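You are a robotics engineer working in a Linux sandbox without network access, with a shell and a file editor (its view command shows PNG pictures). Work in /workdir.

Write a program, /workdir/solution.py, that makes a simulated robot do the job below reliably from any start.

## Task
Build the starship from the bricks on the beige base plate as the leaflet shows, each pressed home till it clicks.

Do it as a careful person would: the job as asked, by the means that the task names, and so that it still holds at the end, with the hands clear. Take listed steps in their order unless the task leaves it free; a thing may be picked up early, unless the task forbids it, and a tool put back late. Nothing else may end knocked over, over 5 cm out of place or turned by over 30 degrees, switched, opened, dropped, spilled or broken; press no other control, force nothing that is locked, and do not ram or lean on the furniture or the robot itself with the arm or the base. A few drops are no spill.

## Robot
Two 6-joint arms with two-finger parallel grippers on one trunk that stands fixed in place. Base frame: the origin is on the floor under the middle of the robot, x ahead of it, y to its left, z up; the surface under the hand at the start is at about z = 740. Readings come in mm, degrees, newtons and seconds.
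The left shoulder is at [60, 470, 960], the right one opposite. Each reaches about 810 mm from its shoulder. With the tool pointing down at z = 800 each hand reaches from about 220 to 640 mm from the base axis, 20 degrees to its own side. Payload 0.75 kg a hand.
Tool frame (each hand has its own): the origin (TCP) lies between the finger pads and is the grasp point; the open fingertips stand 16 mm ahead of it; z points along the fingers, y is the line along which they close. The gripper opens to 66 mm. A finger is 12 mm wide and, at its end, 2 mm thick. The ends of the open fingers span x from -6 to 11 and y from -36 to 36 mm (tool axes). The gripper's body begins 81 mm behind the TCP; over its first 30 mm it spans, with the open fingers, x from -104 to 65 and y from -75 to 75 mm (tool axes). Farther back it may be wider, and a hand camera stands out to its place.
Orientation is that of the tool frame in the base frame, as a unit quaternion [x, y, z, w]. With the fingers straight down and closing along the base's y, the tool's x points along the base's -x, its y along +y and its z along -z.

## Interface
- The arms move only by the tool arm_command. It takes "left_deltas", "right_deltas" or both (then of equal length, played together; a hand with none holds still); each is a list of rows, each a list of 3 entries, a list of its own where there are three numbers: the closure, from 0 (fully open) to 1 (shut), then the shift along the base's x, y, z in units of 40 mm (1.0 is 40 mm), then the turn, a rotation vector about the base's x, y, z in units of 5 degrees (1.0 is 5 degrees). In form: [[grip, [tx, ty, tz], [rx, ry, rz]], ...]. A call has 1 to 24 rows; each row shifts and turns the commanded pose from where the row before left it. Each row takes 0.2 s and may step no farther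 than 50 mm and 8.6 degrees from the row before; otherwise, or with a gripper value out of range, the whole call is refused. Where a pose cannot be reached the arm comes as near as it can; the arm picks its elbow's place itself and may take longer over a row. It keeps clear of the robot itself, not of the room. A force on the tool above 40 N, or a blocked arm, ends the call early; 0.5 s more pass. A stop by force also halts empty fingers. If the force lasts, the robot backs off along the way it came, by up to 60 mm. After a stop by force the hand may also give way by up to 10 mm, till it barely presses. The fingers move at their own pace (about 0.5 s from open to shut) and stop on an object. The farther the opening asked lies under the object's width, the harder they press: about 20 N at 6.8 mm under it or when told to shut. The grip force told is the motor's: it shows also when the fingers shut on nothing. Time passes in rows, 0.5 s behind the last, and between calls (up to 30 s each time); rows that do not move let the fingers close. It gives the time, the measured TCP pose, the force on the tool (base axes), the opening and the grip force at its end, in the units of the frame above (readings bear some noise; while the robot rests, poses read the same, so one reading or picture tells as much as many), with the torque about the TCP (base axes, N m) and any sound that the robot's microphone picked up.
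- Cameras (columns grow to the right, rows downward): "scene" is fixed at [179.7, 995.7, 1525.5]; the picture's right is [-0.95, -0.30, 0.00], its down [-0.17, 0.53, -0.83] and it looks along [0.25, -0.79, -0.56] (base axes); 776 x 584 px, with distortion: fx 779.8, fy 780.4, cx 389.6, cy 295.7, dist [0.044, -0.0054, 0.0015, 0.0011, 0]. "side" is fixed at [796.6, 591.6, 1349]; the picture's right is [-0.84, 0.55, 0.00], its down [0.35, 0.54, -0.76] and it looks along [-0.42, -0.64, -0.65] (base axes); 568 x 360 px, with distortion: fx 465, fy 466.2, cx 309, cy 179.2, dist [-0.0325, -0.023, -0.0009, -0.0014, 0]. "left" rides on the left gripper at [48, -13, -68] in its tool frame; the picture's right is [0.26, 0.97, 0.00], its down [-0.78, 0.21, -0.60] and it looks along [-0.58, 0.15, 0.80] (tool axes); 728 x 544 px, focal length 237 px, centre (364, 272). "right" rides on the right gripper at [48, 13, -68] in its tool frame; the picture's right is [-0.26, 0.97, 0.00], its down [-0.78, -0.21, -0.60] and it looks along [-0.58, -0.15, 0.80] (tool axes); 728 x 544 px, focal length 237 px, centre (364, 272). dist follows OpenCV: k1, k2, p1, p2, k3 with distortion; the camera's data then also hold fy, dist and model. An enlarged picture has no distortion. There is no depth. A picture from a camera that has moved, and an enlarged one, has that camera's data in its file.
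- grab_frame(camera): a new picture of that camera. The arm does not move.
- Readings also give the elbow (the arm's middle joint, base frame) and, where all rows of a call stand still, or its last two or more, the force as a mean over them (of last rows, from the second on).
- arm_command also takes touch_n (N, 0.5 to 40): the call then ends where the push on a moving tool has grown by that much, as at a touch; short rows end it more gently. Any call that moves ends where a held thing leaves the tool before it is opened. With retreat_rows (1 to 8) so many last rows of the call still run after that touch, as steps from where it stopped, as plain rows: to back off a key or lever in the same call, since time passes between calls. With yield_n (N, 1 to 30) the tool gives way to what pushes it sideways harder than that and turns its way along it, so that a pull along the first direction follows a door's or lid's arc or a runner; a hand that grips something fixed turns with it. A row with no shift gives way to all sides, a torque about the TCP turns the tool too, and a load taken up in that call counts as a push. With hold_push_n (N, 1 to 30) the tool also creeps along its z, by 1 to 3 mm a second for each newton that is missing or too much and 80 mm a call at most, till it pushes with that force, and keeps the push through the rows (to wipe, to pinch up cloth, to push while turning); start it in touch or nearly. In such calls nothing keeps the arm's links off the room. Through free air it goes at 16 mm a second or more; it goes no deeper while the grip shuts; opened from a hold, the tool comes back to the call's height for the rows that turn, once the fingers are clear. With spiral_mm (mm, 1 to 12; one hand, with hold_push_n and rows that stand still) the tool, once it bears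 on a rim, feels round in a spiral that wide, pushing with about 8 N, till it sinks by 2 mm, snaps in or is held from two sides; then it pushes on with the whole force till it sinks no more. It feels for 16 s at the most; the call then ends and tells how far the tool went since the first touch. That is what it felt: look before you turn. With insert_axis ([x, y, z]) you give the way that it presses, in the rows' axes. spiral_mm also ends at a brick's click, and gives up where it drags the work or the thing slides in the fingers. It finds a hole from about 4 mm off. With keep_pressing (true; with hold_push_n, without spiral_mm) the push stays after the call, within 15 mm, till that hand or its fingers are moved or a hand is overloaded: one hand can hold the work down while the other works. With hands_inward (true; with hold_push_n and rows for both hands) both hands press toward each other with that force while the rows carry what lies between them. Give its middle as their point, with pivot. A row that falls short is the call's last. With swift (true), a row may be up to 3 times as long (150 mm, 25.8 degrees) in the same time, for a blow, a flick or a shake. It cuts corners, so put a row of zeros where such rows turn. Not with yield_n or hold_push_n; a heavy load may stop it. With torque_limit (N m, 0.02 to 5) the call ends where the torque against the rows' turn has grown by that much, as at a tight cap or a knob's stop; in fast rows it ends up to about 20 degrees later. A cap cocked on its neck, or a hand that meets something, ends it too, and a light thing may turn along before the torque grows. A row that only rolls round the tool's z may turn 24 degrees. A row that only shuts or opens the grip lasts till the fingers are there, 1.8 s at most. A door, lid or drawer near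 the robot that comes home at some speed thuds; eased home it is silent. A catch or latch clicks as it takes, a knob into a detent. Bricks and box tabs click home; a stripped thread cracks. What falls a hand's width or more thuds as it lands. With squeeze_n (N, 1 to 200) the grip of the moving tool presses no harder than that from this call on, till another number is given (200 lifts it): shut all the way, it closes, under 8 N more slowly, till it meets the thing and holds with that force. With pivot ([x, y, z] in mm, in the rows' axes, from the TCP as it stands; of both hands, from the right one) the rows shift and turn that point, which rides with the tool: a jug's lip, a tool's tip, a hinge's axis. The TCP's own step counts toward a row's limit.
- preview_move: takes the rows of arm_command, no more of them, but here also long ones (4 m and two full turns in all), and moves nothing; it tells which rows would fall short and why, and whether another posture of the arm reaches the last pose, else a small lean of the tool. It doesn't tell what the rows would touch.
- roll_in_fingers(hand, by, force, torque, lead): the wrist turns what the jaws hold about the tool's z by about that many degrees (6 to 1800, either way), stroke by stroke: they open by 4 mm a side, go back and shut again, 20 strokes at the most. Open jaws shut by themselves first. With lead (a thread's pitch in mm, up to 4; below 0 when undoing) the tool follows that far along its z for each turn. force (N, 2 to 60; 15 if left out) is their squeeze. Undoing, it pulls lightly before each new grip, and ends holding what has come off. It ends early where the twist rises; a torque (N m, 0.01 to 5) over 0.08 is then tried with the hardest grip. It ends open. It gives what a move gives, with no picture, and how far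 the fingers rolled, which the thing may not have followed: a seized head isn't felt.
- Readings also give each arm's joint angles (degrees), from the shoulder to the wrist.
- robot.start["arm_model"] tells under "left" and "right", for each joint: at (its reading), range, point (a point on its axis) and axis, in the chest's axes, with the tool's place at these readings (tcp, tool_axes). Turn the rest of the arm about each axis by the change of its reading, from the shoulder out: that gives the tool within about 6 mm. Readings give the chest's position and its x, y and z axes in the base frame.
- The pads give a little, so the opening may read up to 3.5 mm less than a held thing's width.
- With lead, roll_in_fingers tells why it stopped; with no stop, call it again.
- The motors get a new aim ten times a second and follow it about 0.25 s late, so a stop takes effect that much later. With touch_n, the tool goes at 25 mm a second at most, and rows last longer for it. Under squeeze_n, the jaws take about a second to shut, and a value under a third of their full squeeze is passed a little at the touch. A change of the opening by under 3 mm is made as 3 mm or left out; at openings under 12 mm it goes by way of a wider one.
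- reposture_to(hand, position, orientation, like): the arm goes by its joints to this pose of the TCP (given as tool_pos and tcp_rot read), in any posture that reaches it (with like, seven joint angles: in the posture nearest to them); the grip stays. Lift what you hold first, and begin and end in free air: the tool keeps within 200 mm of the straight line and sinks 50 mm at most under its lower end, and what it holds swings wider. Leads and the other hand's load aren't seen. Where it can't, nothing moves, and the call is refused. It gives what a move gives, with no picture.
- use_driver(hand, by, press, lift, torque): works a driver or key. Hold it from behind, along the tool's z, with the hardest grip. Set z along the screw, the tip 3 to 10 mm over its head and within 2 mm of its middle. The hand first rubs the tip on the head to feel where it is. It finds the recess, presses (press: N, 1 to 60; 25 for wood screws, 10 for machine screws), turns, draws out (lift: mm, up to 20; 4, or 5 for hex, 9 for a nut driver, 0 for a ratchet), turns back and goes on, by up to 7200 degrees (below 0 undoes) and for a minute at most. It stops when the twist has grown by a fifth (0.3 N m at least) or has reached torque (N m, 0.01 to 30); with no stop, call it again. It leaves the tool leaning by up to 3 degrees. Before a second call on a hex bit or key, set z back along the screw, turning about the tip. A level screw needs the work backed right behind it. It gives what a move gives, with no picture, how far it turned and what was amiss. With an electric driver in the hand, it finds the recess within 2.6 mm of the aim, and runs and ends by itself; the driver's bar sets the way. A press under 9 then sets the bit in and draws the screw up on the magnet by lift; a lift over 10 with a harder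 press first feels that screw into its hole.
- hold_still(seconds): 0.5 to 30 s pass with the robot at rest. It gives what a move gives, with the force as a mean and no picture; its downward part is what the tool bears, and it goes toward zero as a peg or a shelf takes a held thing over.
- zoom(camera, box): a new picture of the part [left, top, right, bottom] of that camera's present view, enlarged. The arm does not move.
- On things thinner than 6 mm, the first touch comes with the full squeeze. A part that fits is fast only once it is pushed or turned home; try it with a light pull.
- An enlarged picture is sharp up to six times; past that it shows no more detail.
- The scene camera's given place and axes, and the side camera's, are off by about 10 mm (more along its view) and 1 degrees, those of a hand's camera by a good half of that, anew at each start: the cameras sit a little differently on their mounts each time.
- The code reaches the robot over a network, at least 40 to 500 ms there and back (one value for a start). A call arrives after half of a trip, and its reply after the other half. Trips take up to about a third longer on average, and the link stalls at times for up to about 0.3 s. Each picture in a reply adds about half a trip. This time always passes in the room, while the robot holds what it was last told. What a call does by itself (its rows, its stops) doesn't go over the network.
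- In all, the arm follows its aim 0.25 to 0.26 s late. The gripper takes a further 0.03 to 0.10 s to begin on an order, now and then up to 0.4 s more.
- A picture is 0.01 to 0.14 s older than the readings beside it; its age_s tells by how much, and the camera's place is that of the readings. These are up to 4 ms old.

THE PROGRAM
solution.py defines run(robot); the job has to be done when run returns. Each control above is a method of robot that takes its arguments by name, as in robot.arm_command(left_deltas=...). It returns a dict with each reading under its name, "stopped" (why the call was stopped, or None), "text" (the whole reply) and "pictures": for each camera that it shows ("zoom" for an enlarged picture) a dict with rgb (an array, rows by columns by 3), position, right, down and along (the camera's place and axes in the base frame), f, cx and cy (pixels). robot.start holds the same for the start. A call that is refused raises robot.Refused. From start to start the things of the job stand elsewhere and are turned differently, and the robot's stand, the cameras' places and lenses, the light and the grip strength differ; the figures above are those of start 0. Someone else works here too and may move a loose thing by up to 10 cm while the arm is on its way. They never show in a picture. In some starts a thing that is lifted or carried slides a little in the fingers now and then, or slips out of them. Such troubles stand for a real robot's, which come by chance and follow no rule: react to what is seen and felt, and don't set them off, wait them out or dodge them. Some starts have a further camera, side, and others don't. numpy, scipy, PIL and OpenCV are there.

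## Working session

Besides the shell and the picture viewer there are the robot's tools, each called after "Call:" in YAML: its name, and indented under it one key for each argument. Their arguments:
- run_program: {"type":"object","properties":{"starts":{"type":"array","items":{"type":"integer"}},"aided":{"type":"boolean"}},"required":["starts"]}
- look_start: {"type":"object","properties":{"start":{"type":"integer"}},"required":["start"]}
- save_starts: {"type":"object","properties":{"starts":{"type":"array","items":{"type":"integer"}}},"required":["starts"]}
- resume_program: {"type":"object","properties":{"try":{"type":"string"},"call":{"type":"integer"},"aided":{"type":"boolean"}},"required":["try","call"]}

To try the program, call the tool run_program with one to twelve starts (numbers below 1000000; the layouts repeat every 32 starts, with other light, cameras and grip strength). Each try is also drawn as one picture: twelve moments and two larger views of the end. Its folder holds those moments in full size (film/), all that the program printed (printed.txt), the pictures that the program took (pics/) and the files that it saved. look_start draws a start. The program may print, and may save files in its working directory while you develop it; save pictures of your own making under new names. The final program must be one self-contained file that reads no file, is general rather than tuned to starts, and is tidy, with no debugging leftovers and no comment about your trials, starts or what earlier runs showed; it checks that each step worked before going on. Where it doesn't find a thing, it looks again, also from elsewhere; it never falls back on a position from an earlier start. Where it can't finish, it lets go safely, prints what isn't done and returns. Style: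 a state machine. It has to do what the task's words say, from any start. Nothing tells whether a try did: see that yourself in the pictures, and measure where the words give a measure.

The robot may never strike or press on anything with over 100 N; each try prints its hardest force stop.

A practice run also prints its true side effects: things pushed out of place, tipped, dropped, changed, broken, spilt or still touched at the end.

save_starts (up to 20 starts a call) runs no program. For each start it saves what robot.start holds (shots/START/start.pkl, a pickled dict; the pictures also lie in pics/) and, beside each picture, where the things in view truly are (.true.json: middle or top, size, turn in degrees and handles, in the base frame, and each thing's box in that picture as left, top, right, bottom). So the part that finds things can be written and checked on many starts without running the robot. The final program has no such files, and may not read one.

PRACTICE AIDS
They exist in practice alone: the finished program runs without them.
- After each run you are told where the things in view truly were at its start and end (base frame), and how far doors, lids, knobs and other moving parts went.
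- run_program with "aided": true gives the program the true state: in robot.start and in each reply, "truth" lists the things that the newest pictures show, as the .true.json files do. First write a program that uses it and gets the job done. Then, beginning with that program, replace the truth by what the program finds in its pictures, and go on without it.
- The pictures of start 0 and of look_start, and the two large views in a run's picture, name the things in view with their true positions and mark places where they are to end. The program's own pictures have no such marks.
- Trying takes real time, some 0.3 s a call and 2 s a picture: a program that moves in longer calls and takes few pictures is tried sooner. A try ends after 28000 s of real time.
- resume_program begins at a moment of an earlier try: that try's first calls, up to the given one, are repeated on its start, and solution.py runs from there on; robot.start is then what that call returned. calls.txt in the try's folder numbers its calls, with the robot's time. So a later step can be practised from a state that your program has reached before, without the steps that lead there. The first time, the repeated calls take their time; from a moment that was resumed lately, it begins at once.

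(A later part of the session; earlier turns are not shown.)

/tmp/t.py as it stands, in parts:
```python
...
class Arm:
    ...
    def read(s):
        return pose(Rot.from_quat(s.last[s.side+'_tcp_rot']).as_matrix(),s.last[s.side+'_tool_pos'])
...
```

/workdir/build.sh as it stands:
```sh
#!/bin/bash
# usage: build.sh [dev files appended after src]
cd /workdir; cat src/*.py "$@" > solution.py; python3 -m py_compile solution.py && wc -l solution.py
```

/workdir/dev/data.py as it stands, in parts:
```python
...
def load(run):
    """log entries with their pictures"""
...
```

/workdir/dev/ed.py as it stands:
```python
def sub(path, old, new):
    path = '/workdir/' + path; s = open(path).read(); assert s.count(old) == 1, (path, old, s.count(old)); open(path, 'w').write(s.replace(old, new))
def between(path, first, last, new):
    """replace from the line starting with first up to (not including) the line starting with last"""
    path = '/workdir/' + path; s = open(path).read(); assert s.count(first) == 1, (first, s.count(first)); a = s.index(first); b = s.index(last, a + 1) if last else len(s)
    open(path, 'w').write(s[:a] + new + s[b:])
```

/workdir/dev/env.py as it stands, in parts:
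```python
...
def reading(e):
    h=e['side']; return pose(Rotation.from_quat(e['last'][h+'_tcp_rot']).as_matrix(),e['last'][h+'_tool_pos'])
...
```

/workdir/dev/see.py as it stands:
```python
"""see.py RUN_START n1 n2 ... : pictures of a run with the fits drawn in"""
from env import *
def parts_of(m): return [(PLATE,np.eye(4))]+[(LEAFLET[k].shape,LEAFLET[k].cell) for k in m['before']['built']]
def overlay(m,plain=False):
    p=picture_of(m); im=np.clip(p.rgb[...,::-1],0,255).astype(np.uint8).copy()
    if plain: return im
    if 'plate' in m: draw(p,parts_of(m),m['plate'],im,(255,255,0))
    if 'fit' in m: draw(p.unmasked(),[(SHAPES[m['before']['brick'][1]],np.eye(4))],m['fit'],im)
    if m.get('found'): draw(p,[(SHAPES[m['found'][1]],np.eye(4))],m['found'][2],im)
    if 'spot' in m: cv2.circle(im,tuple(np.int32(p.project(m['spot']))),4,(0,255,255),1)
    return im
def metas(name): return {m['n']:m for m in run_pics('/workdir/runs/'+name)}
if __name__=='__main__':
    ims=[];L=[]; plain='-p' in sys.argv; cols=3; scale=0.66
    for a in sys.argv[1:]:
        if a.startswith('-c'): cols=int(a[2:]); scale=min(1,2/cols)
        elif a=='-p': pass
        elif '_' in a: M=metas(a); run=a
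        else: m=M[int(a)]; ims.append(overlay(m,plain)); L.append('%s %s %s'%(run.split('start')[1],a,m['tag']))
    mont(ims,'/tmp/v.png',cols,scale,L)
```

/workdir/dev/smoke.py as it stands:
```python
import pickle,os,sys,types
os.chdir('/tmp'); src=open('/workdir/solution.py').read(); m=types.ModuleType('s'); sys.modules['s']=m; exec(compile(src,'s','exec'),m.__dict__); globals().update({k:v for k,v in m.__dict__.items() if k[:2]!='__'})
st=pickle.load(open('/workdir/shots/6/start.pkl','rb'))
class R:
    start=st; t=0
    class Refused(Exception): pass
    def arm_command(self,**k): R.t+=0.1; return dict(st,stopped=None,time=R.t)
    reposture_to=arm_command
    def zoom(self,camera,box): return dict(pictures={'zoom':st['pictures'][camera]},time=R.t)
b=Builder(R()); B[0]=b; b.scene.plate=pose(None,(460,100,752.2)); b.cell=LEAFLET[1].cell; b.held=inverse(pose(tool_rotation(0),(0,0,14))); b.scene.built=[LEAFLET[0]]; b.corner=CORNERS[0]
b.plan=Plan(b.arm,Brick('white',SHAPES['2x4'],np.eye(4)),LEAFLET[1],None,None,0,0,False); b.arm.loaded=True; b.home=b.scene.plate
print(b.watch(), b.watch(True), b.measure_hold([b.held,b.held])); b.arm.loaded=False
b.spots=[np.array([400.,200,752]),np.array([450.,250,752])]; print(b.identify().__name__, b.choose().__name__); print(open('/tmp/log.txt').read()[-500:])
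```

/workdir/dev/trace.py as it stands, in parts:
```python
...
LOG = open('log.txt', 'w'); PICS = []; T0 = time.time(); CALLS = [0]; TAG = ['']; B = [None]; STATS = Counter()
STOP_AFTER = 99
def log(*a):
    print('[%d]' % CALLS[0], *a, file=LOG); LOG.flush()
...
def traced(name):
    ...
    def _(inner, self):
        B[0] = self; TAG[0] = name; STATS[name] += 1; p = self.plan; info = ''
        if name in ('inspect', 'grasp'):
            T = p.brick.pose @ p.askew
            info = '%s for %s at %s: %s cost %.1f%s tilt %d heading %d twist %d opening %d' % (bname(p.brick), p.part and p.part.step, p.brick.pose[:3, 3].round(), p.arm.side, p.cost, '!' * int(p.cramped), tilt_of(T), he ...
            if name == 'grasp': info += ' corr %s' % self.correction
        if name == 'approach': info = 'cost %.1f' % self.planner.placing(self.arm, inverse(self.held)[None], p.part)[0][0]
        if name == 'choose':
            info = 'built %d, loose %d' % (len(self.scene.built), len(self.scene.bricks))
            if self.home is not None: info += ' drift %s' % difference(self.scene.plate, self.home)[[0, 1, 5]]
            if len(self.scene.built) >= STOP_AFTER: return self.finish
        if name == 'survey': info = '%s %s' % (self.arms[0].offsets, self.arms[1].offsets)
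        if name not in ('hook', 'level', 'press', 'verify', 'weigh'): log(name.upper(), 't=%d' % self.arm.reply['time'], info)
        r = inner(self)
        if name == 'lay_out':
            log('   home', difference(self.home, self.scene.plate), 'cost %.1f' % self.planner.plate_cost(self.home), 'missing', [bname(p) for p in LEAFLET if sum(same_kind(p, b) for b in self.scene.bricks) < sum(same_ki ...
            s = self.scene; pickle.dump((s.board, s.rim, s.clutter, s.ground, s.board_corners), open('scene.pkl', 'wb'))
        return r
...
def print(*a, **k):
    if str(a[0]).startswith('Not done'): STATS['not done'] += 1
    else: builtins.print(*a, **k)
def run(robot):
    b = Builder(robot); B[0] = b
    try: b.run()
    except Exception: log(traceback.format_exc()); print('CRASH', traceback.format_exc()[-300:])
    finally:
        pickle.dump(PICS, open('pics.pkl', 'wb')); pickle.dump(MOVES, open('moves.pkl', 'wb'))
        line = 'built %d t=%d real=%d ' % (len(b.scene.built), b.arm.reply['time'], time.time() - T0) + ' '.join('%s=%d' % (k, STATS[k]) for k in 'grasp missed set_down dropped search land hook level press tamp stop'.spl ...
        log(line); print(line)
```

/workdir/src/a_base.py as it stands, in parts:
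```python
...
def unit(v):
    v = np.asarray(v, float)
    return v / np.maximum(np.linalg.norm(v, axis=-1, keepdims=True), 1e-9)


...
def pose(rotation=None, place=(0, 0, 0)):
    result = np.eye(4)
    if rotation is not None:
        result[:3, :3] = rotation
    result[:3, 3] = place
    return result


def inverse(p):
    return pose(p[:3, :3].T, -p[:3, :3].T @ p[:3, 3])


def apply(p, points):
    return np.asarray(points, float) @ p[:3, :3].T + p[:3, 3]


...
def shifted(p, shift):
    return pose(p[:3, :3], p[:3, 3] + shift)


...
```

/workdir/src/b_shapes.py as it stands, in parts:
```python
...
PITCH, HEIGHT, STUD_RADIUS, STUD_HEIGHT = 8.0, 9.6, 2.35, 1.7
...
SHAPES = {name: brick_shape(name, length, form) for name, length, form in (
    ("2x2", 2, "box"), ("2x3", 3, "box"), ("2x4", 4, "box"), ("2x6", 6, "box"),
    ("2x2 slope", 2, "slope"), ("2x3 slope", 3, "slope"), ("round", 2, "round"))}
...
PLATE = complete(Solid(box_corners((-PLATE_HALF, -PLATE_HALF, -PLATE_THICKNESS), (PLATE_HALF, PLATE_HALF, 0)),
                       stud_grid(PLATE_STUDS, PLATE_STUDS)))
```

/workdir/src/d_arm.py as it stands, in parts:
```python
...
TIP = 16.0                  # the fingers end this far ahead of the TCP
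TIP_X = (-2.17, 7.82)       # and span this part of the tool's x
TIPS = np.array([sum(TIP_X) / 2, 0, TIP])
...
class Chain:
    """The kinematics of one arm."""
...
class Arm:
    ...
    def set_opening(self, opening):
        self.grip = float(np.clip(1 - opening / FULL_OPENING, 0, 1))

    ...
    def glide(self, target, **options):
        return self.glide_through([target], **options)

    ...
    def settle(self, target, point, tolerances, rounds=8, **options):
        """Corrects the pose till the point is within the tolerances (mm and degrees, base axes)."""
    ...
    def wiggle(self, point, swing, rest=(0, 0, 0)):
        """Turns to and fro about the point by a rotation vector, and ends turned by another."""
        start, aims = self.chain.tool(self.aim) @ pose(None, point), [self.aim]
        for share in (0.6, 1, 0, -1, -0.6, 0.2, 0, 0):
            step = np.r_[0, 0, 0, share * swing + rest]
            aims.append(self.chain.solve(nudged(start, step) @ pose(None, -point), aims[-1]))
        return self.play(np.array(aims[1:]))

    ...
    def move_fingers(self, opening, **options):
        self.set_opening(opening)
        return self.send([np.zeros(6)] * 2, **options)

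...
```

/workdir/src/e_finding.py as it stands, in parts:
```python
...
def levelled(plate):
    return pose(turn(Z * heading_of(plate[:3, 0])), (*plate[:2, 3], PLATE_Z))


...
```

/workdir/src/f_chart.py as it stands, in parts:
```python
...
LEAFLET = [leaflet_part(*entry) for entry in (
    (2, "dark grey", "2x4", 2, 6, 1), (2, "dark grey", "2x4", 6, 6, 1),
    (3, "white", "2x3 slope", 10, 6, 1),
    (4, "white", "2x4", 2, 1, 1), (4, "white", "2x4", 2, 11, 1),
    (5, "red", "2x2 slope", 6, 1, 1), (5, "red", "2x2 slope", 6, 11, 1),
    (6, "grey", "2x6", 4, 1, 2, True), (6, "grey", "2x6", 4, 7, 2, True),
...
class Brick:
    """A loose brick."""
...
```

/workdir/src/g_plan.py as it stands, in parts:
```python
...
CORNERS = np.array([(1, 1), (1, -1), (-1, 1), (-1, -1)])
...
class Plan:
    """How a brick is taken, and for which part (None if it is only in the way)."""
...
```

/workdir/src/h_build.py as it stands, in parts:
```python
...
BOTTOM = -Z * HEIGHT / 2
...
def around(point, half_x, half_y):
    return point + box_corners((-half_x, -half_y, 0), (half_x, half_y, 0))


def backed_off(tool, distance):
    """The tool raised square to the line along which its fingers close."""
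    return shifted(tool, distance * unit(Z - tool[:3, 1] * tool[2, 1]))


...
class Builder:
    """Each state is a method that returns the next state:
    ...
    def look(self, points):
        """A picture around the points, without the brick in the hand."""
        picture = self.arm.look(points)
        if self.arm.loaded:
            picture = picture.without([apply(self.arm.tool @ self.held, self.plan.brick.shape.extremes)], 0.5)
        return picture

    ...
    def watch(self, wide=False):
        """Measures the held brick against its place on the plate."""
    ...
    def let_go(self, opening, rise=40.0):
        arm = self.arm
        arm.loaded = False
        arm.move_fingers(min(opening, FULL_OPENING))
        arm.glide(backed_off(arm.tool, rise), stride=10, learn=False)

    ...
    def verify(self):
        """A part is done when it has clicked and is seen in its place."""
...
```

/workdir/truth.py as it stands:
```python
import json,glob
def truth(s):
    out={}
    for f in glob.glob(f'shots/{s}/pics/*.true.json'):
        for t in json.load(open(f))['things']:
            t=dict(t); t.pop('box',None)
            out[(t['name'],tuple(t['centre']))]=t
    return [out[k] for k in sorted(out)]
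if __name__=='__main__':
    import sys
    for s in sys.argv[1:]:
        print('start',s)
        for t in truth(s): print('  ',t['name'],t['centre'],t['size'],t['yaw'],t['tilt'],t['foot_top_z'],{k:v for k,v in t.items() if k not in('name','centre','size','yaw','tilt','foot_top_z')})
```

```bash
cd /workdir; grep -n "" runs/028_start6/log.txt | sed -n '/^[0-9]*:\[901\] GRASP/,$p' | cut -d: -f2- | cut -c1-190 | head -70; cd dev; cat crop2.py; ls ../runs/028_start6 ../runs/028_start6/film; tail -30 ../runs/028_start6/printed.txt | cut -c1-300
```

```text
[901] GRASP t=1304 white 2x3 slope for 13 at [383.  39. 754.]: right cost 4.5 tilt 14 heading 30 twist 0 opening 24 corr [ 0.2  0.1 -0.3]
[912]    settle False 5 [-0.3 -0.8 -1.5 -0.7 -0.7 -0.7]
[915]    hold True 0.83 [ 0.9 -0.   0.8  1.  -0.6  0.5] y -0.03 w 14.4 33.0
[915] APPROACH t=1319 cost 4.2
[915]    corners [(1, -1), (-1, -1), (-1, 1)] tilt 14 heading 1 bearing 48 J [ 52.  49.  64. -11.  59.  60.] away [0. 0.]
[918]    approach out [4.29 1.74] h 23.78 rot [ 8.9  7.  -0.2]  b 0.83 pl 0.77 0.84 [-0.5  0.6  0.3  0.1] Fz -0.7
[918] LAND t=1322 
[922]    land     out [1.74 0.49] h 0.93 rot [ 9.2  6.8 -0. ]  b 0.83 pl 0.75 0.77 [ 0.5 -0.2 -0.  -0. ] Fz 7.9
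[923]       slide meant [-2.6 -1.4] got [-2.3 -1.4 -0. ] joints [ 23   0   0   8  16 -12]
[925]    hook     out [-0.01 -0.14] h 0.83 rot [9.1 6.9 0.1]  b 0.83 pl 0.74 0.76 [-0.6 -0.8  0.1  0.2] Fz 4.5
[928]    level    out [0.06 -0.06] h 1.22 rot [ 0.3 -0.6  0. ] mid h 1.16 mis 0.19 b 0.83 pl 0.77 0.83 [ 1.1 -1.8 -0.  -0. ] Fz 4.7
[929]    push 15 F [4.5, 6.2, 14.4]
[932]    press    out [-0.01 -0.04] h 0.35 rot [ 0.4 -0.2  0. ] mid h 0.35 mis 0.56 b 0.83 pl 0.76 0.81 [-1.2  1.  -0.  -0.3] Fz 12.7
[933]    push 22 F [5.5, 5.8, 21.4]
[936]    hold True 0.78 [-0.4 -0.  -1.1  0.4 -1.5 -0.5] y -0.04 w 14.4 33.2
[936]    press    out [0.09 -0.01] h 0.32 rot [-0. -1.  0.] mid h 0.17 mis 0.61 b 0.78 pl 0.75 0.80 [-0.9  1.4 -0.1 -0.1] Fz 20.6
[937]    push 2 F [-1.3, -2.8, 0.2]
[937] RELEASE t=1342 
[940]    verify   out [-0.26 -0.18] h 0.88 rot [-0.2 -1.4  0.2] mid h 0.65 mis 0.49 b 0.78 pl 0.75 0.79 [-0.7  0.8  0.   0.1] Fz -3.3
[940] TAMP t=1345 
[943]    settle True 1 [ 0.9  0.2  1.4  0.3 -0.2 -0. ]
[945]    push 24 F [4.0, 2.3, 22.1]
[946]    push 31 F [6.7, 7.4, 30.4]
[947]      STOPPED stopped in row 3 (right hand): the force on the tool passed its limit at 41 N (the readings are from after the
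[947]      text stops so far: 1, the hardest at 41 N
[947]      text stopped in row 3 (right hand): the force on the tool passed its limit at 41 N (the readings are from after the stop); the commanded pose is now the measured one
[947]    push 37 F [-0.6, 0.8, 1.6]
[948]    push 0 F [0.6, 0.5, 1.5]
[951]    verify   out [-0.45 -0.21] h 1.06 rot [ 0.2 -1.4  0.1] mid h 0.87 mis 0.56 b 0.78 pl 0.77 0.82 [-0.6  1.  -0.1  0.1] Fz -3.2
[951] TAMP t=1358 
[954]    settle True 1 [-0.4 -0.4  1.4 -0.2 -0.1 -0.4]
[956]    push 24 F [5.4, 6.3, 26.8]
[957]    push 31 F [2.6, 2.6, 34.3]
[958]      STOPPED stopped in row 2 (right hand): the force on the tool passed its limit at 44 N (the readings are from after the
[958]    push 37 F [0.6, 1.3, 2.4]
[959]    push 0 F [0.0, 0.9, 1.5]
[962]    verify   out [-0.48 -0.18] h 1.09 rot [ 0.2 -1.4  0.1] mid h 0.90 mis 0.57 b 0.78 pl 0.76 0.81 [-0.7  0.8  0.1  0.1] Fz -2.6
[963]    id 963 [442. -40. 785.] white 2x3 slope 0.73 [-1.2 -0.8  0.4] down [-0. -0. -1.] 1.1s
[963] CHOOSE t=1372 built 18, loose 1 drift [-5.8  1.5 -1.3]
[963] INSPECT t=1372 white 2x3 slope for 13 at [440. -40. 788.]: right cost 2.3 tilt 5 heading 0 twist 0 opening 24
[965]    id 965 [440. -40. 788.] white 2x3 slope 0.69 [ 1.3  0.1 -0.7] down [ 0.  0. -1.] 3.5s
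[965] GRASP t=1376 white 2x3 slope for 13 at [441. -40. 788.]: right cost 2.4 tilt 4 heading 0 twist 0 opening 24 corr [ 0.3 -0.1 -0.7]
[972]    settle True 1 [-0.5  0.  -0.7  0.1  0.2 -0. ]
[975]    hold True 0.84 [ 0.7  0.1  0.3 -0.1 -0.7 -0.3] y 0.07 w 14.4 32.8
[975] APPROACH t=1389 cost 2.0
[975]    corners [(-1, -1), (1, -1), (-1, 1)] tilt 4 heading 0 bearing 48 J [49. 54. 53. -2. 71. 54.] away [0. 0.]
[978]    approach out [2.72 1.74] h 22.34 rot [ 8.7 -6.7 -0. ]  b 0.84 pl 0.13 0.13 [0. 0. 0. 0.] LOST Fz -1.5
[986]    find_plate False [0. 0. 0. 0. 0. 0.]
[986] Traceback (most recent call last):
  File "solution.py", line 2362, in run
    try: b.run()
         ~~~~~^^
  File "solution.py", line 1765, in run
    state = state()
  File "solution.py", line 2253, in g
    def g(self, *a, **k): return f(inner, self, *a, **k)
                                 ~^^^^^^^^^^^^^^^^^^^^^^
  File "solution.py", line 2350, in _
    r = inner(self)
  File "solution.py", line 2115, in approach
    if self.find_plate() is not None and self.tries["land"] < 3:
       ~~~~~~~~~~~~~~~^^
  File "solution.py", line 2253, in g
    def g(self, *a, **k): return f(inner, self, *a, **k)
                                 ~^^^^^^^^^^^^^^^^^^^^^^
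  File "solution.py", line 2375, in _
    if r is None: raise RuntimeError('plate lost')
                  ^^^^^^^^^^^^^^^^^^^^^^^^^^^^^^^^
RuntimeError: plate lost

"""crop2.py RUN_START n... : big crop around the brick with the fit drawn in"""
from see import *
ims=[];L=[]
for a in sys.argv[1:]:
    if '_' in a: M=metas(a); continue
    m=M[int(a)]; p=picture_of(m); w=m['fit'] if 'fit' in m else m['found'][2]; sh=SHAPES[m['before']['brick'][1] if 'fit' in m else m['found'][1]]
    r=sh.high[0]+6; v=p.unmasked().aimed(w[:3,3],r,340/r); im=np.clip(v.rgb[...,::-1],0,255).astype(np.uint8).copy()
    P=visible_edges(v,[(sh,np.eye(4))],w,fingers_of(m))[0]
    for u in v.project(apply(w,P)): cv2.circle(im,tuple(np.int32(np.round(u))),1,(255,0,255),-1)
    ims.append(im[:680,:680]); L.append('%s %.1f px/mm'%(a,p.scale_at(w[:3,3])))
mont(ims,'/tmp/v.png',2,1,L)
../runs/028_start6:
calls.txt
film
film.png
log.txt
moves.pkl
pics
pics.pkl
printed.txt
scene.pkl
solution.py

../runs/028_start6/film:
00_0s.png
01_38s.png
02_91s.png
03_137s.png
04_243s.png
05_339s.png
06_519s.png
07_715s.png
08_885s.png
09_1035s.png
10_1277s.png
11_1430s.png
CRASH py", line 2253, in g
    def g(self, *a, **k): return f(inner, self, *a, **k)
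                                 ~^^^^^^^^^^^^^^^^^^^^^^
  File "solution.py", line 2375, in _
    if r is None: raise RuntimeError('plate lost')
                  ^^^^^^^^^^^^^^^^^^^^^^^^^^^^^^^^
RuntimeError: plate lost

built 18 t=1429 real=2766 grasp=27 missed=0 set_down=7 dropped=0 search=1 land=20 hook=47 level=20 press=20 tamp=2 stop=2
```

```bash
cd /workdir; sed -n '925,940p' runs/028_start6/calls.txt | cut -c1-260; python3 - <<'E'
import re,glob,collections
C=collections.Counter()
for f in glob.glob('/workdir/runs/02[5-8]_start*/log.txt'):
    calls={}
    for l in open(f.replace('log.txt','calls.txt')):
        m=re.match(r'\s*(\d+)\W+(.*)',l)
        if m: calls[int(m[1])]=m[2]
    for l in open(f):
        m=re.match(r'\[(\d+)\] +HEARD (.*)',l)
        if m: 
            c=calls.get(int(m[1]),'?'); C[(m[2],'zoom' if 'zoom' in c else 'arm' if 'arm_command' in c else c[:30])]+=1
print(C)
E
grep -h "text" runs/028_start3/log.txt | cut -c1-220 | sort -k3 | uniq -f1 | head -50
```

```text
925 1331.3 s zoom
926 1333.7 s arm_command
927 1333.8 s zoom
928 1334.3 s zoom
929 1335.2 s arm_command
930 1337.4 s arm_command
931 1337.4 s zoom
932 1338.0 s zoom
933 1338.8 s arm_command
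934 1341.0 s arm_command
935 1341.1 s zoom
936 1341.6 s zoom
937 1342.8 s arm_command
938 1343.8 s arm_command
939 1345.8 s arm_command
940 1345.8 s zoom
Counter({('click', 'arm'): 87, ('pop', 'arm'): 6, ('click, pop, click', 'arm'): 1})
[5]      text 2.37 times; it has an f, cx and cy of its own
[0]      text chest axes: [[1.0, 0.0, 0.0], [0.0, 1.0, 0.0], [0.0, 0.0, 1.0]]
[0]      text chest position: [0.1, 0.0, 960.0]
[157]      text heard: click
[951]      text heard: click, pop, click
[465]      text heard: pop
[4]      text left joints allow a turn about the tool's z of: [190.0, -160.0]
[0]      text left_elbow: [169.1, 319.1, 1201.9]
[0]      text left_force: [-0.4, 0.3, -1.0]
[0]      text left_ft_torque: [0.01, -0.02, 0.01]
[0]      text left_grip_force: 0.1
[0]      text left_grip_width: 66.0
[0]      text left_joint angles: [54.1, 26.3, 0.0, 63.4, 0.0, 91.3, 53.8]
[4]      text left_mean force: [-0.39, 0.08, 0.37]
[0]      text left_tcp_rot: [0.003, 1.0, 0.007, -0.005]
[0]      text left_tool_pos: [343.2, 78.8, 1004.3]
[7]      text right joints allow a turn about the tool's z of: [150.0, -190.0]
[0]      text right_elbow: [142.0, -429.8, 1251.8]
[0]      text right_force: [0.5, 0.6, -0.8]
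[0]      text right_ft_torque: [-0.02, -0.02, 0.01]
[0]      text right_grip_force: 0.1
[0]      text right_grip_width: 66.0
[0]      text right_joint angles: [25.7, 6.2, 0.0, 92.4, 0.2, 82.2, 25.5]
[4]      text right_mean force: [3.49, 1.29, 1.35]
[0]      text right_tcp_rot: [-0.001, 1.0, -0.002, -0.007]
[0]      text right_tool_pos: [406.8, -302.0, 1007.2]
[839]      text stopped in row 3 (right hand): the force on the tool passed its limit at 47 N (the readings are from after the stop); the commanded pose is now the measured one
[839]      text stops so far: 1, the hardest at 47 N
[0]      text time: 0.0
```

```bash
cd /workdir; for r in 028_start24 028_start3; do echo == $r; grep -B6 -A9 "HEARD.*pop" runs/$r/log.txt | grep -v "text\|hold True" | cut -c1-150; done; grep -l "HEARD.*pop" runs/*/log.txt
```

```text
== 028_start24
[429] LAND t=624 
[433]    land     out [-0.03 0.77] h 0.73 rot [ 9.1  7.  -0.1]  b 0.81 pl 0.80 0.90 [ 0.3 -0.2 -0.1 -0. ] Fz 7.0
[434]       slide meant [-0.9 -1.7] got [-1.  -1.9  0.1] joints [ 20   0   2 -13 -48  -6]
[436]    hook     out [-0.02 -0.23] h 0.70 rot [ 9.5  6.8 -0.1]  b 0.81 pl 0.81 0.91 [-1.1 -0.8  0.1  0.3] Fz 3.1
[439]    level    out [0.09 -0.10] h 0.56 rot [0.3 0.7 0.1] mid h 0.83 mis 0.09 b 0.81 pl 0.77 0.73 [-0.7 -0.8  0.  -0.1] Fz 4.6
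[440]    push 15 F [5.9, 6.0, 13.6]
[441]      HEARD pop
[443]    press    out [0.27 -0.01] h -0.05 rot [0.5 0.2 0. ] mid h 0.05 mis 0.22 b 0.75 pl 0.76 0.71 [ 0.2  1.  -0.4 -0.1] Fz 14.6
[444]    push 22 F [3.3, 2.6, 20.2]
[445]      HEARD click
[446]    push 2 F [3.5, 3.3, 2.3]
[446] RELEASE t=643 
[449]    verify   out [0.21 0.16] h -0.41 rot [-0.1  0.1 -0.2] mid h -0.38 mis 0.25 b 0.75 pl 0.79 0.83 [-1.   0.6 -0.   0.2] Fz -3.8
[449] CHOOSE t=646 built 8, loose 11 drift [-8.2 -7.   3.6]
== 028_start3
[456]    land     out [0.06 -0.04] h 0.68 rot [-9.1  6.9  0.2]  b 0.75 pl 0.80 0.87 [ 0.6  0.4 -0.3 -0. ] Fz 5.9
[459]    level    out [0.23 0.12] h 0.85 rot [-0.4 -0.3  0.2] mid h 0.78 mis 0.16 b 0.75 pl 0.78 0.79 [ 0.2 -1.1 -0.1 -0.1] Fz 4.8
[460]    push 15 F [5.6, 5.3, 13.5]
[463]    press    out [0.07 0.09] h 0.14 rot [0.1 0.9 0.2] mid h 0.45 mis 0.20 b 0.70 pl 0.80 0.79 [ 0.   0.4 -0.3  0.1] Fz 12.7
[464]    push 22 F [6.5, 5.9, 20.9]
[465]      HEARD pop
[467]    press    out [0.07 0.05] h 0.17 rot [0.2 0.7 0.1] mid h 0.40 mis 0.23 b 0.69 pl 0.78 0.79 [-0.3  0.5  0.  -0.1] Fz 21.0
[468]    push 2 F [-6.8, -5.4, 0.8]
[468] RELEASE t=736 
[471]    verify   out [0.14 0.08] h -0.03 rot [0.5 0.6 0.2] mid h 0.16 mis 0.19 b 0.69 pl 0.81 0.86 [-0.1 -1.4  0.4 -0.1] Fz -3.4
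[471] TAMP t=739 
[473]    settle True 0 [ 1.   0.7  0.1  0.3  0.1 -0.2]
[475]    push 24 F [2.7, 2.4, 19.4]
--
[570]    hook     out [-0.04 -0.02] h 0.64 rot [-9.   6.9  0.1]  b 0.84 pl 0.79 0.88 [-0.5 -0.4 -0.2 -0.4] Fz 4.1
[573]    level    out [0.08 0.16] h 1.04 rot [-0.2 -0.2  0.2] mid h 0.98 mis 0.12 b 0.84 pl 0.78 0.84 [-0.  -0.7 -0.3 -0.1] Fz 4.5
[574]    push 15 F [6.9, 8.0, 13.4]
[577]    press    out [0.26 0.07] h 0.43 rot [-0.4 -1.   0.2] mid h 0.11 mis 0.37 b 0.71 pl 0.78 0.85 [-1.5  1.8  0.   0. ] Fz 12.1
[578]    push 22 F [3.2, 2.9, 20.3]
[579]      HEARD pop
[581]    press    out [0.42 0.03] h 0.01 rot [-0.4 -0.8  0.1] mid h -0.24 mis 0.47 b 0.70 pl 0.78 0.85 [-0.7  1.5 -0.3  0.2] Fz 21.3
[582]    push 2 F [-2.7, -2.6, 0.5]
[582] RELEASE t=914 
[585]    verify   out [-0.27 0.07] h 0.68 rot [ 0.  -0.1 -0. ] mid h 0.63 mis 0.47 b 0.70 pl 0.79 0.87 [-0.8 -0.3  0.8 -0.1] Fz -2.9
[585] TAMP t=918 
[587]    settle True 0 [0.3 0.3 0.2 0.3 0.  0.1]
[589]      HEARD click
[589]    push 24 F [-2.0, -0.3, 22.1]
--
[681]    hook     out [-0.44 -0.08] h 0.50 rot [ 9.8 -8.  -0.7]  b 0.92 pl 0.76 0.88 [-1.7 -0.1  0.2  0.3] Fz 2.3
[684]    level    out [-0.39 0.06] h 0.49 rot [ 0.5 -0.1 -0.2] mid h 0.54 mis 0.13 b 0.92 pl 0.79 0.88 [-1.6 -0.7 -0.3 -0. ] Fz 2.4
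[685]      HEARD click
[685]    push 15 F [6.8, 5.5, 12.9]
[686]    push 2 F [3.8, 2.8, 4.5]
[686] RELEASE t=1049 
[687]      HEARD pop
[690]    verify   out [-0.14 0.00] h -0.03 rot [ 0.2 -0.9 -0.2] mid h 0.07 mis 0.27 b 0.92 pl 0.75 0.81 [-0.5  0.8 -0.3 -0.2] Fz -3.0
[690] CHOOSE t=1055 built 11, loose 8 drift [-1.3  0.8  0.1]
[690] INSPECT t=1055 white 2x2 slope for 8 at [ 371. -144.  754.]: right cost 4.0 tilt 9 heading 77 twist 0 opening 24
[692]    id 692 [ 371. -144.  754.] white 2x2 slope 0.81 [-1.4  0.4  0.8] down [-0.  0. -1.] 1.3s
[692] GRASP t=1060 white 2x2 slope for 8 at [ 369. -143.  754.]: right cost 4.0 tilt 10 heading 77 twist 0 opening 24 corr [-0.2 -0.4  0.8]
[698]    settle True 0 [-0.   0.1 -0.6 -0.1 -0.1  0.2]
[701] APPROACH t=1070 cost 3.8
[701]    corners [(1, -1)] tilt 9 heading 13 bearing 41 J [40. 55. 54.  3. 62. 33.] away [1. 0.]
--
[941]       slide meant [-2.8 -0.5] got [-3.8  0.5 -0.9] joints [ 17   3  -1 -14  90  42]
[943]    hook     out [-0.01 1.81] h 0.88 rot [ 8.6  7.6 -0.5]  b 0.92 pl 0.76 0.81 [-0.1  0.2  0.2 -0.1] Fz 2.5
[944]       slide meant [-0.9 -2.7] got [-0.5 -3.8 -0.1] joints [ 42  20 -36 -22  -3  41]
[946]    hook     out [0.01 -0.08] h 0.80 rot [ 8.6  7.3 -1.4]  b 0.92 pl 0.75 0.81 [-0.6 -1.8 -0.1  1. ] Fz 4.3
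[949]    level    out [0.11 -0.07] h 1.30 rot [ 0.3 -0.4  0. ] mid h 1.28 mis 0.34 b 0.92 pl 0.72 0.78 [ 0.6 -3.   0.5 -0.2] Fz -2.5
[950]    push 15 F [3.2, 2.9, 10.5]
[951]      HEARD click, pop, click
[952]    push 2 F [4.8, 5.0, 3.1]
[952] RELEASE t=1425 
[955]    verify   out [-0.40 -0.13] h 0.78 rot [-0.6  0.1 -0.2] mid h 0.74 mis 0.56 b 0.92 pl 0.75 0.81 [-1.6  1.  -0.  -0.5] Fz -3.7
[955] CHOOSE t=1428 built 16, loose 3 drift [-9.2  7.2 -2.9]
[955] INSPECT t=1428 red 2x2 slope for 12 at [300.  92. 745.]: left cost 7.3 tilt 0 heading 2 twist 0 opening 24
[959]    id 959 [300.  92. 745.] red 2x2 slope 0.85 [-0.2 -0.2 -1.7] down [ 0. -0. -1.] 0.9s
[959] GRASP t=1438 red 2x2 slope for 12 at [299.  92. 745.]: left cost 7.3 tilt 0 heading 1 twist 0 opening 24 corr [ 0.7  0.2 -1.7]
[966]    settle True 1 [-0.1  0.1 -0.1  0.2  0.2  0. ]
runs/022_start13/log.txt
runs/025_start6/log.txt
runs/028_start24/log.txt
runs/028_start3/log.txt
```

```bash
cd /workdir; python3 - <<'E'
import re,glob,collections
C=collections.Counter()
for f in sorted(glob.glob('/workdir/runs/02[6-8]_start*/log.txt')):
    L=[(int(m[1]),m[2]) for l in open(f) if (m:=re.match(r'\[(\d+)\] +(.*)',l))]
    push={n:s.split()[1] for n,s in L if s.startswith('push')}
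    state=None
    for n,s in L:
        if s.split(' ')[0].isupper() and not s.startswith(('HEARD','STOPPED')): state=s.split(' ')[0]
        if s.startswith('HEARD'):
            k='push '+push[n] if n in push else 'after push '+push[n-1] if n-1 in push else 'other'
            C[(state,k,s[6:])]+=1
for k,v in sorted(C.items()): print(k,v)
E
grep -n "heard\|microphone" -r start0/*.json start0/*.txt 2>/dev/null | head; ls start0; cat dev/truth.py | head -20; grep -B12 -A4 "HEARD.*pop" runs/025_start6/log.txt runs/022_start13/log.txt -h | grep -v text | cut -c1-160
```

```text
('ENGAGED', 'after push 20.0', 'click') 1
('ENGAGED', 'push 28.0', 'click') 1
('LAND', 'after push 15', 'click') 24
('LAND', 'after push 15', 'click, pop, click') 1
('LAND', 'after push 15', 'pop') 1
('LAND', 'after push 22', 'click') 29
('LAND', 'after push 22', 'pop') 2
('LAND', 'other', 'click') 1
('LAND', 'push 15', 'click') 8
('LAND', 'push 22', 'click') 4
('LAND', 'push 28', 'click') 3
('RELEASE', 'after push 2', 'pop') 1
('TAMP', 'push 24', 'click') 6
('TAMP', 'push 31', 'click') 4
('TAMP', 'push 37', 'click') 1
('TAMP', 'push 46', 'click') 3
pics
import json,glob
def truth(s):
    out={}
    for f in glob.glob(f'/workdir/shots/{s}/pics/*.true.json'):
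        for t in json.load(open(f))['things']:
            t=dict(t); t.pop('box',None)
            out[(t['name'],tuple(t['centre']))]=t
    return [out[k] for k in sorted(out)]
if __name__=='__main__':
    import sys
    for s in sys.argv[1:]:
        print('start',s)
        for t in truth(s): print('  ',t['name'],t['centre'],t['size'],t['yaw'],t['tilt'],t['foot_top_z'],{k:v for k,v in t.items() if k not in('name','centre','size','yaw','tilt','foot_top_z')})
[201] PECK     off [-7.84 -8.08 -0.72] rot [-2.7  1.2 -0. ] low -1.44 plate [-0.5  4.5 -1.1] pl 0.51 0.82  Fz 4.8 
[203] PECK     off [-8.19 -7.94  0.52] rot [ 0.3  0.6 -0.4] low 0.31 plate [ 0.1  4.8 -1.3] pl 0.77 0.72  Fz 4.7 
[205] PECK     off [-7.91 -7.98  0.24] rot [ 0.3 -0.4 -0.1] low 0.11 plate [1.9 4.4 0.1] pl 0.79 0.97  Fz 5.8 
[207] PECK     off [-7.94 -7.97  0.2 ] rot [-0.2  0.4 -0.1] low 0.06 plate [-4.9  1.1 -0.1] pl 0.80 0.96  Fz 6.2 
[209] PECK     off [-8.23 -8.16  1.25] rot [-1.7  1.5 -0.2] low 0.58 plate [-1.8  2.4  1.4] pl 0.60 0.60  Fz 1.1 
[210]      HEARD click
[211] PECK     off [-7.96 -7.98 -0.02] rot [ 0.2  0.3 -0.1] low -0.13 plate [ 0.3  2.6 -1. ] pl 0.79 0.97  Fz 6.4 
[213] PECK     off [-7.86 -7.98  0.7 ] rot [-1.2 -1.4 -0. ] low 0.14 plate [-2.7  2.3  1.6] pl 0.56 0.47  Fz -1.0 
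[215] PECK     off [-8.   -8.   -0.07] rot [-0.2  0.9 -0.1] low -0.35 plate [-4.6  4.  -2.2] pl 0.78 0.74  Fz 9.3 
[217] PECK     off [-7.08 -2.5   8.71] rot [ 0.3 -0.3  0.4] low 8.57 plate [0. 0. 0.] pl 0.14 0.11  Fz 0.2 LOST
[219] PECK     off [-15.93  -7.98  -0.09] rot [-0.   0.4 -0.1] low -0.19 plate [3.8 3.6 0.2] pl 0.74 0.28  Fz 5.7 
[221] PECK     off [-7.72 -7.9  -1.3 ] rot [ 0.9  0.5 -0.2] low -1.57 plate [-13.6  -1.7  -1.2] pl 0.57 0.57  Fz 6.2 
[222]      HEARD pop
[223] PECK     off [-7.94 -7.98  0.02] rot [-0.9  0.4 -0.1] low -0.21 plate [ 0.1  2.9 -1. ] pl 0.78 0.97  Fz 8.4 
[224]      HEARD click
[225] PECK     off [-7.95 -7.98  0.02] rot [-0.4  0.2 -0.2] low -0.08 plate [0.9 5.1 0.1] pl 0.79 0.98  Fz 8.3 
[227] PECK     off [-7.99 -7.98 -0.04] rot [-0.1  0.7 -0.1] low -0.26 plate [-4.7  1.2  6.5] pl 0.78 0.81  Fz 0.0 
[229] PECK     off [-7.95 -8.    0.01] rot [-0.7  0.4 -0.2] low -0.19 plate [-3.9  3.4 -6.3] pl 0.79 0.84  Fz 5.4 
[231] PECK     off [-7.07 -1.    6.94] rot [ 0.6 -0.6  0.1] low 6.70 plate [0. 0. 0.] pl 0.10 0.06  Fz 2.5 LOST
[231] correction [-0.1  0.2]
[232]      HEARD pop
[233] built 0 t=400 real=1137 grasp=1 missed=0 set_down=0 dropped=0 search=0 land=0 rub=0 press=0 tamp=0 stop=0
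[233] {'reposture_to': 5, 'reposture_to#': 6, 'arm_command': 971, 'arm_command#': 121, 'zoom': 94, 'zoom#': 106} cpu 70 15:57:03
--
[676] INSPECT t=1436 dark grey 2x4 for 0 at [397. -79. 754.]: right cost 0.0 tilt 0 heading 74 twist 0 opening 24
[678]    id [397. -79. 754.] dark grey 2x4 0.68 [-0.4 -0.1  1.2] down [-0. -0. -1.] 2.3s
[678] GRASP t=1442 dark grey 2x4 for 0 at [397. -78. 754.]: right cost 0.0 tilt 0 heading 75 twist 0 opening 24 corr [-0.3 -0.5  1.2]
[687]    settle True 3 [ 0.   0.2 -0.7  0.  -0.2 -0. ]
[688] WEIGH t=1456 
[690]    hold True 0.59 [ 1.2  0.1  0.7  0.   0.7 -0.5] w 14.9 21.0
[690] APPROACH t=1458 cost 0.7
[692]    seat h 36.74 ride [23.7 -7.5] mis 25.24 yaw -0.1 tilt 0.4 b 0.59 pl 0.09 0.05 [0. 0. 0. 0.] LOST Fz 2.5
[699]      HEARD click
[700]    find_plate False [0. 0. 0. 0. 0. 0.]
[700] SET_DOWN t=1484 
[700]    setting_down 48.7 [408. -65. 770.] tilt 0 heading 59
[702]      HEARD pop
[705]    id [408. -66. 754.] dark grey 2x4 0.68 [3.8 1.7 6.1] down [-0.1 -0.1 -1. ] 2.3s
[705] CHOOSE t=1497 built 0, loose 22 drift [0. 0. 0.]
[705] INSPECT t=1497 dark grey 2x4 for 0 at [412. -64. 760.]: right cost 0.0 tilt 0 heading 60 twist 0 opening 24
[707]    id [412. -64. 760.] dark grey 2x4 0.69 [ 0.  -0.1  0.1] down [-0.  -0.1 -1. ] 2.5s
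```

```bash
cd /workdir; grep -ln "workdir\|resum" dev/exp*.py dev/common1.py; grep -n "workdir" dev/exp*.py dev/common1.py | head; head -3 runs/028_start5/calls.txt; ls runs/028_start5; ls runs | tr '\n' ' '; python3 -c "
import pickle
st=pickle.load(open('shots/5/start.pkl','rb')); print(st.keys())"; ls shots
```

```text
1 1.9 s reposture_to
2 4.1 s reposture_to
3 5.3 s reposture_to
calls.txt
film
film.png
log.txt
moves.pkl
pics
pics.pkl
printed.txt
scene.pkl
solution.py
003_start6 004_start6 005_start12 005_start6 005_start7 006_start0 006_start1 006_start11 006_start13 006_start15 006_start17 006_start18 006_start2 006_start21 006_start26 006_start31 006_start9 007_start13 007_start6 007_start7 008_start0 008_start13 008_start6 009_start0 009_start10 009_start7 010_start0 011_start0 011_start13 011_start6 012_start0 012_start6 012_start7 013_start6 014_start13 014_start6 015_start0 015_start13 015_start6 016_start0 016_start6 016_start7 017_start0 017_start6 018_start0 018_start6 019_start6 020_start0 020_start6 021_start1 021_start11 021_start12 021_start13 021_start17 021_start18 021_start2 021_start21 021_start26 021_start9 022_start0 022_start13 022_start9 023_start13 023_start6 024_start13 024_start6 024_start7 025_start13 025_start6 025_start7 026_start13 026_start6 026_start7 027_start13 027_start24 027_start6 027_start7 028_start14 028_start24 028_start3 028_start5 028_start6 028_start8 dict_keys(['stopped', 'text', 'time', 'left_tool_pos', 'left_tcp_rot', 'left_force', 'left_ft_torque', 'left_grip_width', 'left_grip_force', 'left_joint angles', 'left_elbow', 'right_tool_pos', 'right_tcp_rot', 'right_force', 'right_ft_torque', 'right_grip_width', 'right_grip_force', 'right_joint angles', 'right_elbow', 'chest position', 'chest axes', 'pictures', 'arm_model'])
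0
1
10
11
12
13
14
15
16
17
18
19
2
20
21
22
23
24
25
26
27
28
29
3
30
31
4
5
6
7
8
9
```

```bash
cd /workdir; cat > dev/snap.py <<'E'


# ---- development only: snapshots of the state, for resuming ----
import io, zlib, base64, pickle
BIG = ('ground', 'board', 'rim', 'clutter')
def freeze(b):
    special = {id(b.robot): ('robot',), id(PLATE): ('plate',), **{id(s): ('shape', n) for n, s in SHAPES.items()}, **{id(p): ('part', k) for k, p in enumerate(LEAFLET)},
               **{id(getattr(b.scene, n)): ('big', n) for n in BIG if getattr(b.scene, n) is not None}, **{id(a.lens.rgb): ('rgb', a.lens.rgb.shape) for a in b.arms},
               **{id(a.lens.free): ('free', a.lens.free.shape) for a in b.arms}, **{id(a.reply): ('reply',) for a in b.arms}}
    class P(pickle.Pickler):
        def persistent_id(self, o):
            if isinstance(o, type) and globals().get(o.__name__) is o and o is not Counter: return ('cls', o.__name__)
            return special.get(id(o))
    f = io.BytesIO(); P(f, 4).dump(b); return f.getvalue()
def thaw(data, big, robot):
    class U(pickle.Unpickler):
        def persistent_load(self, p):
            k = p[0]
            return (robot if k == 'robot' else PLATE if k == 'plate' else SHAPES[p[1]] if k == 'shape' else LEAFLET[p[1]] if k == 'part' else big[p[1]] if k == 'big' else
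                    np.zeros(p[1], np.uint8) if k == 'rgb' else np.ones(p[1], np.uint8) if k == 'free' else dict(robot.start, stopped=None) if k == 'reply' else globals()[p[1]])
    return U(io.BytesIO(data)).load()
E
python3 - <<'E'
import sys; sys.path.insert(0,'/workdir/dev')
from ed import sub
sub('/workdir/dev/trace.py',"B[0] = self; TAG[0] = name; STATS[name] += 1; p = self.plan; info = ''","B[0] = self; TAG[0] = name; STATS[name] += 1; p = self.plan; info = ''; SNAPS.setdefault(CALLS[0], (name, freeze(self)))")
sub('/workdir/dev/trace.py',"STOP_AFTER = 99","STOP_AFTER = 99; SNAPS = {}; RESUME = None")
sub('/workdir/dev/trace.py',"""    b = Builder(robot); B[0] = b
    try: b.run()""","""    if RESUME:
        name, data, big = pickle.loads(zlib.decompress(base64.b64decode(RESUME))); b = thaw(data, big, robot); CALLS[0] = RESUME_CALL
        b.calibrate_cameras = getattr(b, FIRST or name); log('resumed; joints off by', np.array(b.arm.reading('joint angles'))[Chain.MOVING] - b.arm.joints); first = b.calibrate_cameras
        def once(): del b.calibrate_cameras; return first()
        b.calibrate_cameras = once
    else: b = Builder(robot)
    B[0] = b
    try: b.run()""")
sub('/workdir/dev/trace.py',"pickle.dump(PICS, open('pics.pkl', 'wb'));","pickle.dump((SNAPS, zlib.compress(pickle.dumps({n: getattr(b.scene, n) for n in BIG}))), open('snaps.pkl', 'wb')); pickle.dump(PICS, open('pics.pkl', 'wb'));")
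E
cat > dev/mkresume.py <<'E'
"""mkresume.py RUN_START CALL [first state]: writes dev/_resume.py"""
from env import *
exec(open('/workdir/dev/snap.py').read())
run_,call=sys.argv[1],int(sys.argv[2]); folder='/workdir/runs/'+run_; first=sys.argv[3] if len(sys.argv)>3 else None
if os.path.exists(folder+'/snaps.pkl'):
    snaps,big=pickle.load(open(folder+'/snaps.pkl','rb')); name,data=snaps[call]; big=pickle.loads(zlib.decompress(big))
else:
    class R: start=pickle.load(open('/workdir/shots/%s/start.pkl'%run_.split('start')[1],'rb'))
    b=Builder(R()); metas=[m for m in pickle.load(open(folder+'/pics.pkl','rb'))]; moves=pickle.load(open(folder+'/moves.pkl','rb'))
    m=[m for m in metas if m['n']<=call][-1]; after=next(k for k in metas if k['n']>call)['before']
    for a in b.arms:
        last=[k for k in metas if k['n']<=call and k['side']==a.side][-1]; mv=[k for k in moves if k['n']<=call and k['side']==a.side][-1]
        a.offsets=[k for k in metas if k['side']==a.side][-1]['offsets']; a.mount=last['mount']; a.joints=last['joints']; a.aim=mv['aim']; a.slack.state=mv['slack']; a.opening=last['opening']; a.set_opening(a.opening)
        if a.side==m['side']: b.arm=a
    s=b.scene; s.board,s.rim,s.clutter,s.ground,s.board_corners=pickle.load(open(folder+'/scene.pkl','rb'))
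    s.plate=after['plate']; s.built=[LEAFLET[k] for k in after['built']]; s.bricks=[Brick(c,SHAPES[n],p) for c,n,p in after['bricks']]; b.held,b.cell=after['held'],after['cell']; b.home=levelled(s.plate); b.corner=CORNERS[0]
    c,n,p=after['brick']; part=min((q for q in LEAFLET if q.shape.name==n),key=lambda q:np.linalg.norm(q.cell[:3,3]-b.cell[:3,3]))
    b.plan=Plan(b.arm,Brick(c,SHAPES[n],p),part,inverse(b.held),inverse(b.held),24,0,False)
    name,data,big=first,freeze(b),{n:getattr(s,n) for n in BIG}
open('/workdir/dev/_resume.py','w').write('\nRESUME_CALL, FIRST = %d, %r\nRESUME = %r\n'%(call,first,base64.b64encode(zlib.compress(pickle.dumps((name,data,big)))).decode()))
print(name,len(data),os.path.getsize('/workdir/dev/_resume.py'))
E
cat > dev/exp15.py <<'E'

def probe(self):
    """tamp on the slope's face, then re-grip and rock"""
    arm, shape = self.arm, self.plan.brick.shape
    rotation = inverse(self.held)[:3, :3]
    corners = np.array([[x, 0, TIP] for x in TIP_X])
    place = self.scene.plate @ self.cell
    arm.glide(shifted(arm.tool, Z * 10))
    for x in (0.0, 7.0):
        tips = corners @ rotation.T
        normal = unit([6.4, 0, 16]); point = corners[(tips @ normal).argmin()]
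        top = np.r_[x, 0, HEIGHT / 2 - 0.4 * (x + 4.1)]
        target = place @ pose(rotation, top - rotation @ point)
        arm.move_fingers(6.4)
        arm.glide(shifted(target, Z * 6), stride=8)
        arm.settle(shifted(target, Z * 4), point, np.array([1.5, 1.2, 2.5, 3, 3, 5]), rounds=4)
        arm.glide(shifted(target, -Z * 2), stride=3, learn=False)
        for force in (15, 24, 31, 35):
            arm.push(force, point); log('at', apply(inverse(place) @ arm.tool, point)); arm.look(around(place[:3, 3], 30, 30))
        arm.push(0, point, pause=0)
        arm.glide(shifted(target, Z * 34), stride=10, learn=False)
        arm.move_fingers(44.0)
        self.verify(); place = self.scene.plate @ self.cell
    log('REGRIP')
    target = place @ inverse(self.held)
    arm.move_fingers(26.0); arm.glide(backed_off(target, 12), stride=5); arm.settle(backed_off(target, 10), TIPS, np.array([1.5, 1.5, 2, 3, 3, 5]), rounds=3); arm.glide(target, stride=4)
    arm.settle(target, TIPS, np.array([1.5, 1.5, 0.9, 3, 3, 5]), rounds=4); arm.move_fingers(0.0); self.watch()
    point = apply(self.held, BOTTOM)
    for force, angle in ((10, 3), (10, 6), (10, 10), (15, 15), (22, 3)):
        arm.push(force, point, pause=0); arm.wiggle(point, angle * (arm.tool @ self.held)[:3, 0]); log('rocked', angle); self.watch()
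    arm.push(2, point); self.let_go(26.0)
    return None
Builder.probe = probe
E
cd dev; python3 mkresume.py 028_start5 293 probe; cd ..; ./build.sh dev/snap.py dev/trace.py dev/_resume.py dev/exp15.py; sed -n '290,296p' runs/028_start5/calls.txt
```

```text
probe 11332 436839
2424 solution.py
290 566.6 s arm_command
291 568.8 s arm_command
292 570.4 s arm_command
293 570.9 s zoom
294 571.8 s zoom
295 581.2 s arm_command
296 583.0 s arm_commandTraceback (most recent call last):
  File "<stdin>", line 3, in <module>
  File "/workdir/dev/ed.py", line 2, in sub
    path = '/workdir/' + path; s = open(path).read(); assert s.count(old) == 1, (path, old, s.count(old)); open(path, 'w').write(s.replace(old, new))
                                   ~~~~^^^^^^
FileNotFoundError: [Errno 2] No such file or directory: '/workdir//workdir/dev/trace.py'
```

```bash
cd /workdir; python3 - <<'E'
import sys; sys.path.insert(0,'/workdir/dev')
from ed import sub
sub('dev/trace.py',"B[0] = self; TAG[0] = name; STATS[name] += 1; p = self.plan; info = ''","B[0] = self; TAG[0] = name; STATS[name] += 1; p = self.plan; info = ''; SNAPS.setdefault(CALLS[0], (name, freeze(self)))")
sub('dev/trace.py',"STOP_AFTER = 99","STOP_AFTER = 99; SNAPS = {}; RESUME = None")
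sub('dev/trace.py',"""    b = Builder(robot); B[0] = b
    try: b.run()""","""    if RESUME:
        name, data, big = pickle.loads(zlib.decompress(base64.b64decode(RESUME))); b = thaw(data, big, robot); CALLS[0] = RESUME_CALL
        first = getattr(b, FIRST or name); log('resumed; joints off by', np.array(b.arm.reading('joint angles'))[Chain.MOVING] - b.arm.joints, list(robot.start))
        def once(): del b.calibrate_cameras; return first()
        b.calibrate_cameras = once
    else: b = Builder(robot)
    B[0] = b
    try: b.run()""")
sub('dev/trace.py',"pickle.dump(PICS, open('pics.pkl', 'wb'));","pickle.dump((SNAPS, zlib.compress(pickle.dumps({n: getattr(b.scene, n) for n in BIG}))), open('snaps.pkl', 'wb')); pickle.dump(PICS, open('pics.pkl', 'wb'));")
E
./build.sh dev/snap.py dev/trace.py; python3 dev/smoke.py;  ./build.sh dev/snap.py dev/trace.py dev/_resume.py dev/exp15.py
```

```text
2394 solution.py
False False False
choose search
     out [-134.34 16.12] h 206.87 rot [ 0.8  0.5 -0.2] mid h 206.91 mis 55.78 b 1.00 pl 0.07 0.06 [0. 0. 0. 0.] LOST Fz 1.1
[5]    hold False 1.00 [0. 0. 0. 0. 0. 0.] y 0.00 w 66.1 0.1
[5] IDENTIFY t=0 
[6]      travel miss [ 71.7 140.4 -62.9  -4.5 -11.8 -33.6] joints [52. 19. 80. -0. 82. 52.]
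[7]    id 7 [400. 200. 752.] none 0.8s
[8]    id 8 [450. 250. 752.] none 0.6s
[8]    id 7 [400. 200. 752.] none 8.7s
[8]    id 8 [450. 250. 752.] none 0.6s
[8] CHOOSE t=0 built 1, loose 0 drift [0. 0. 0.]

2430 solution.py
```

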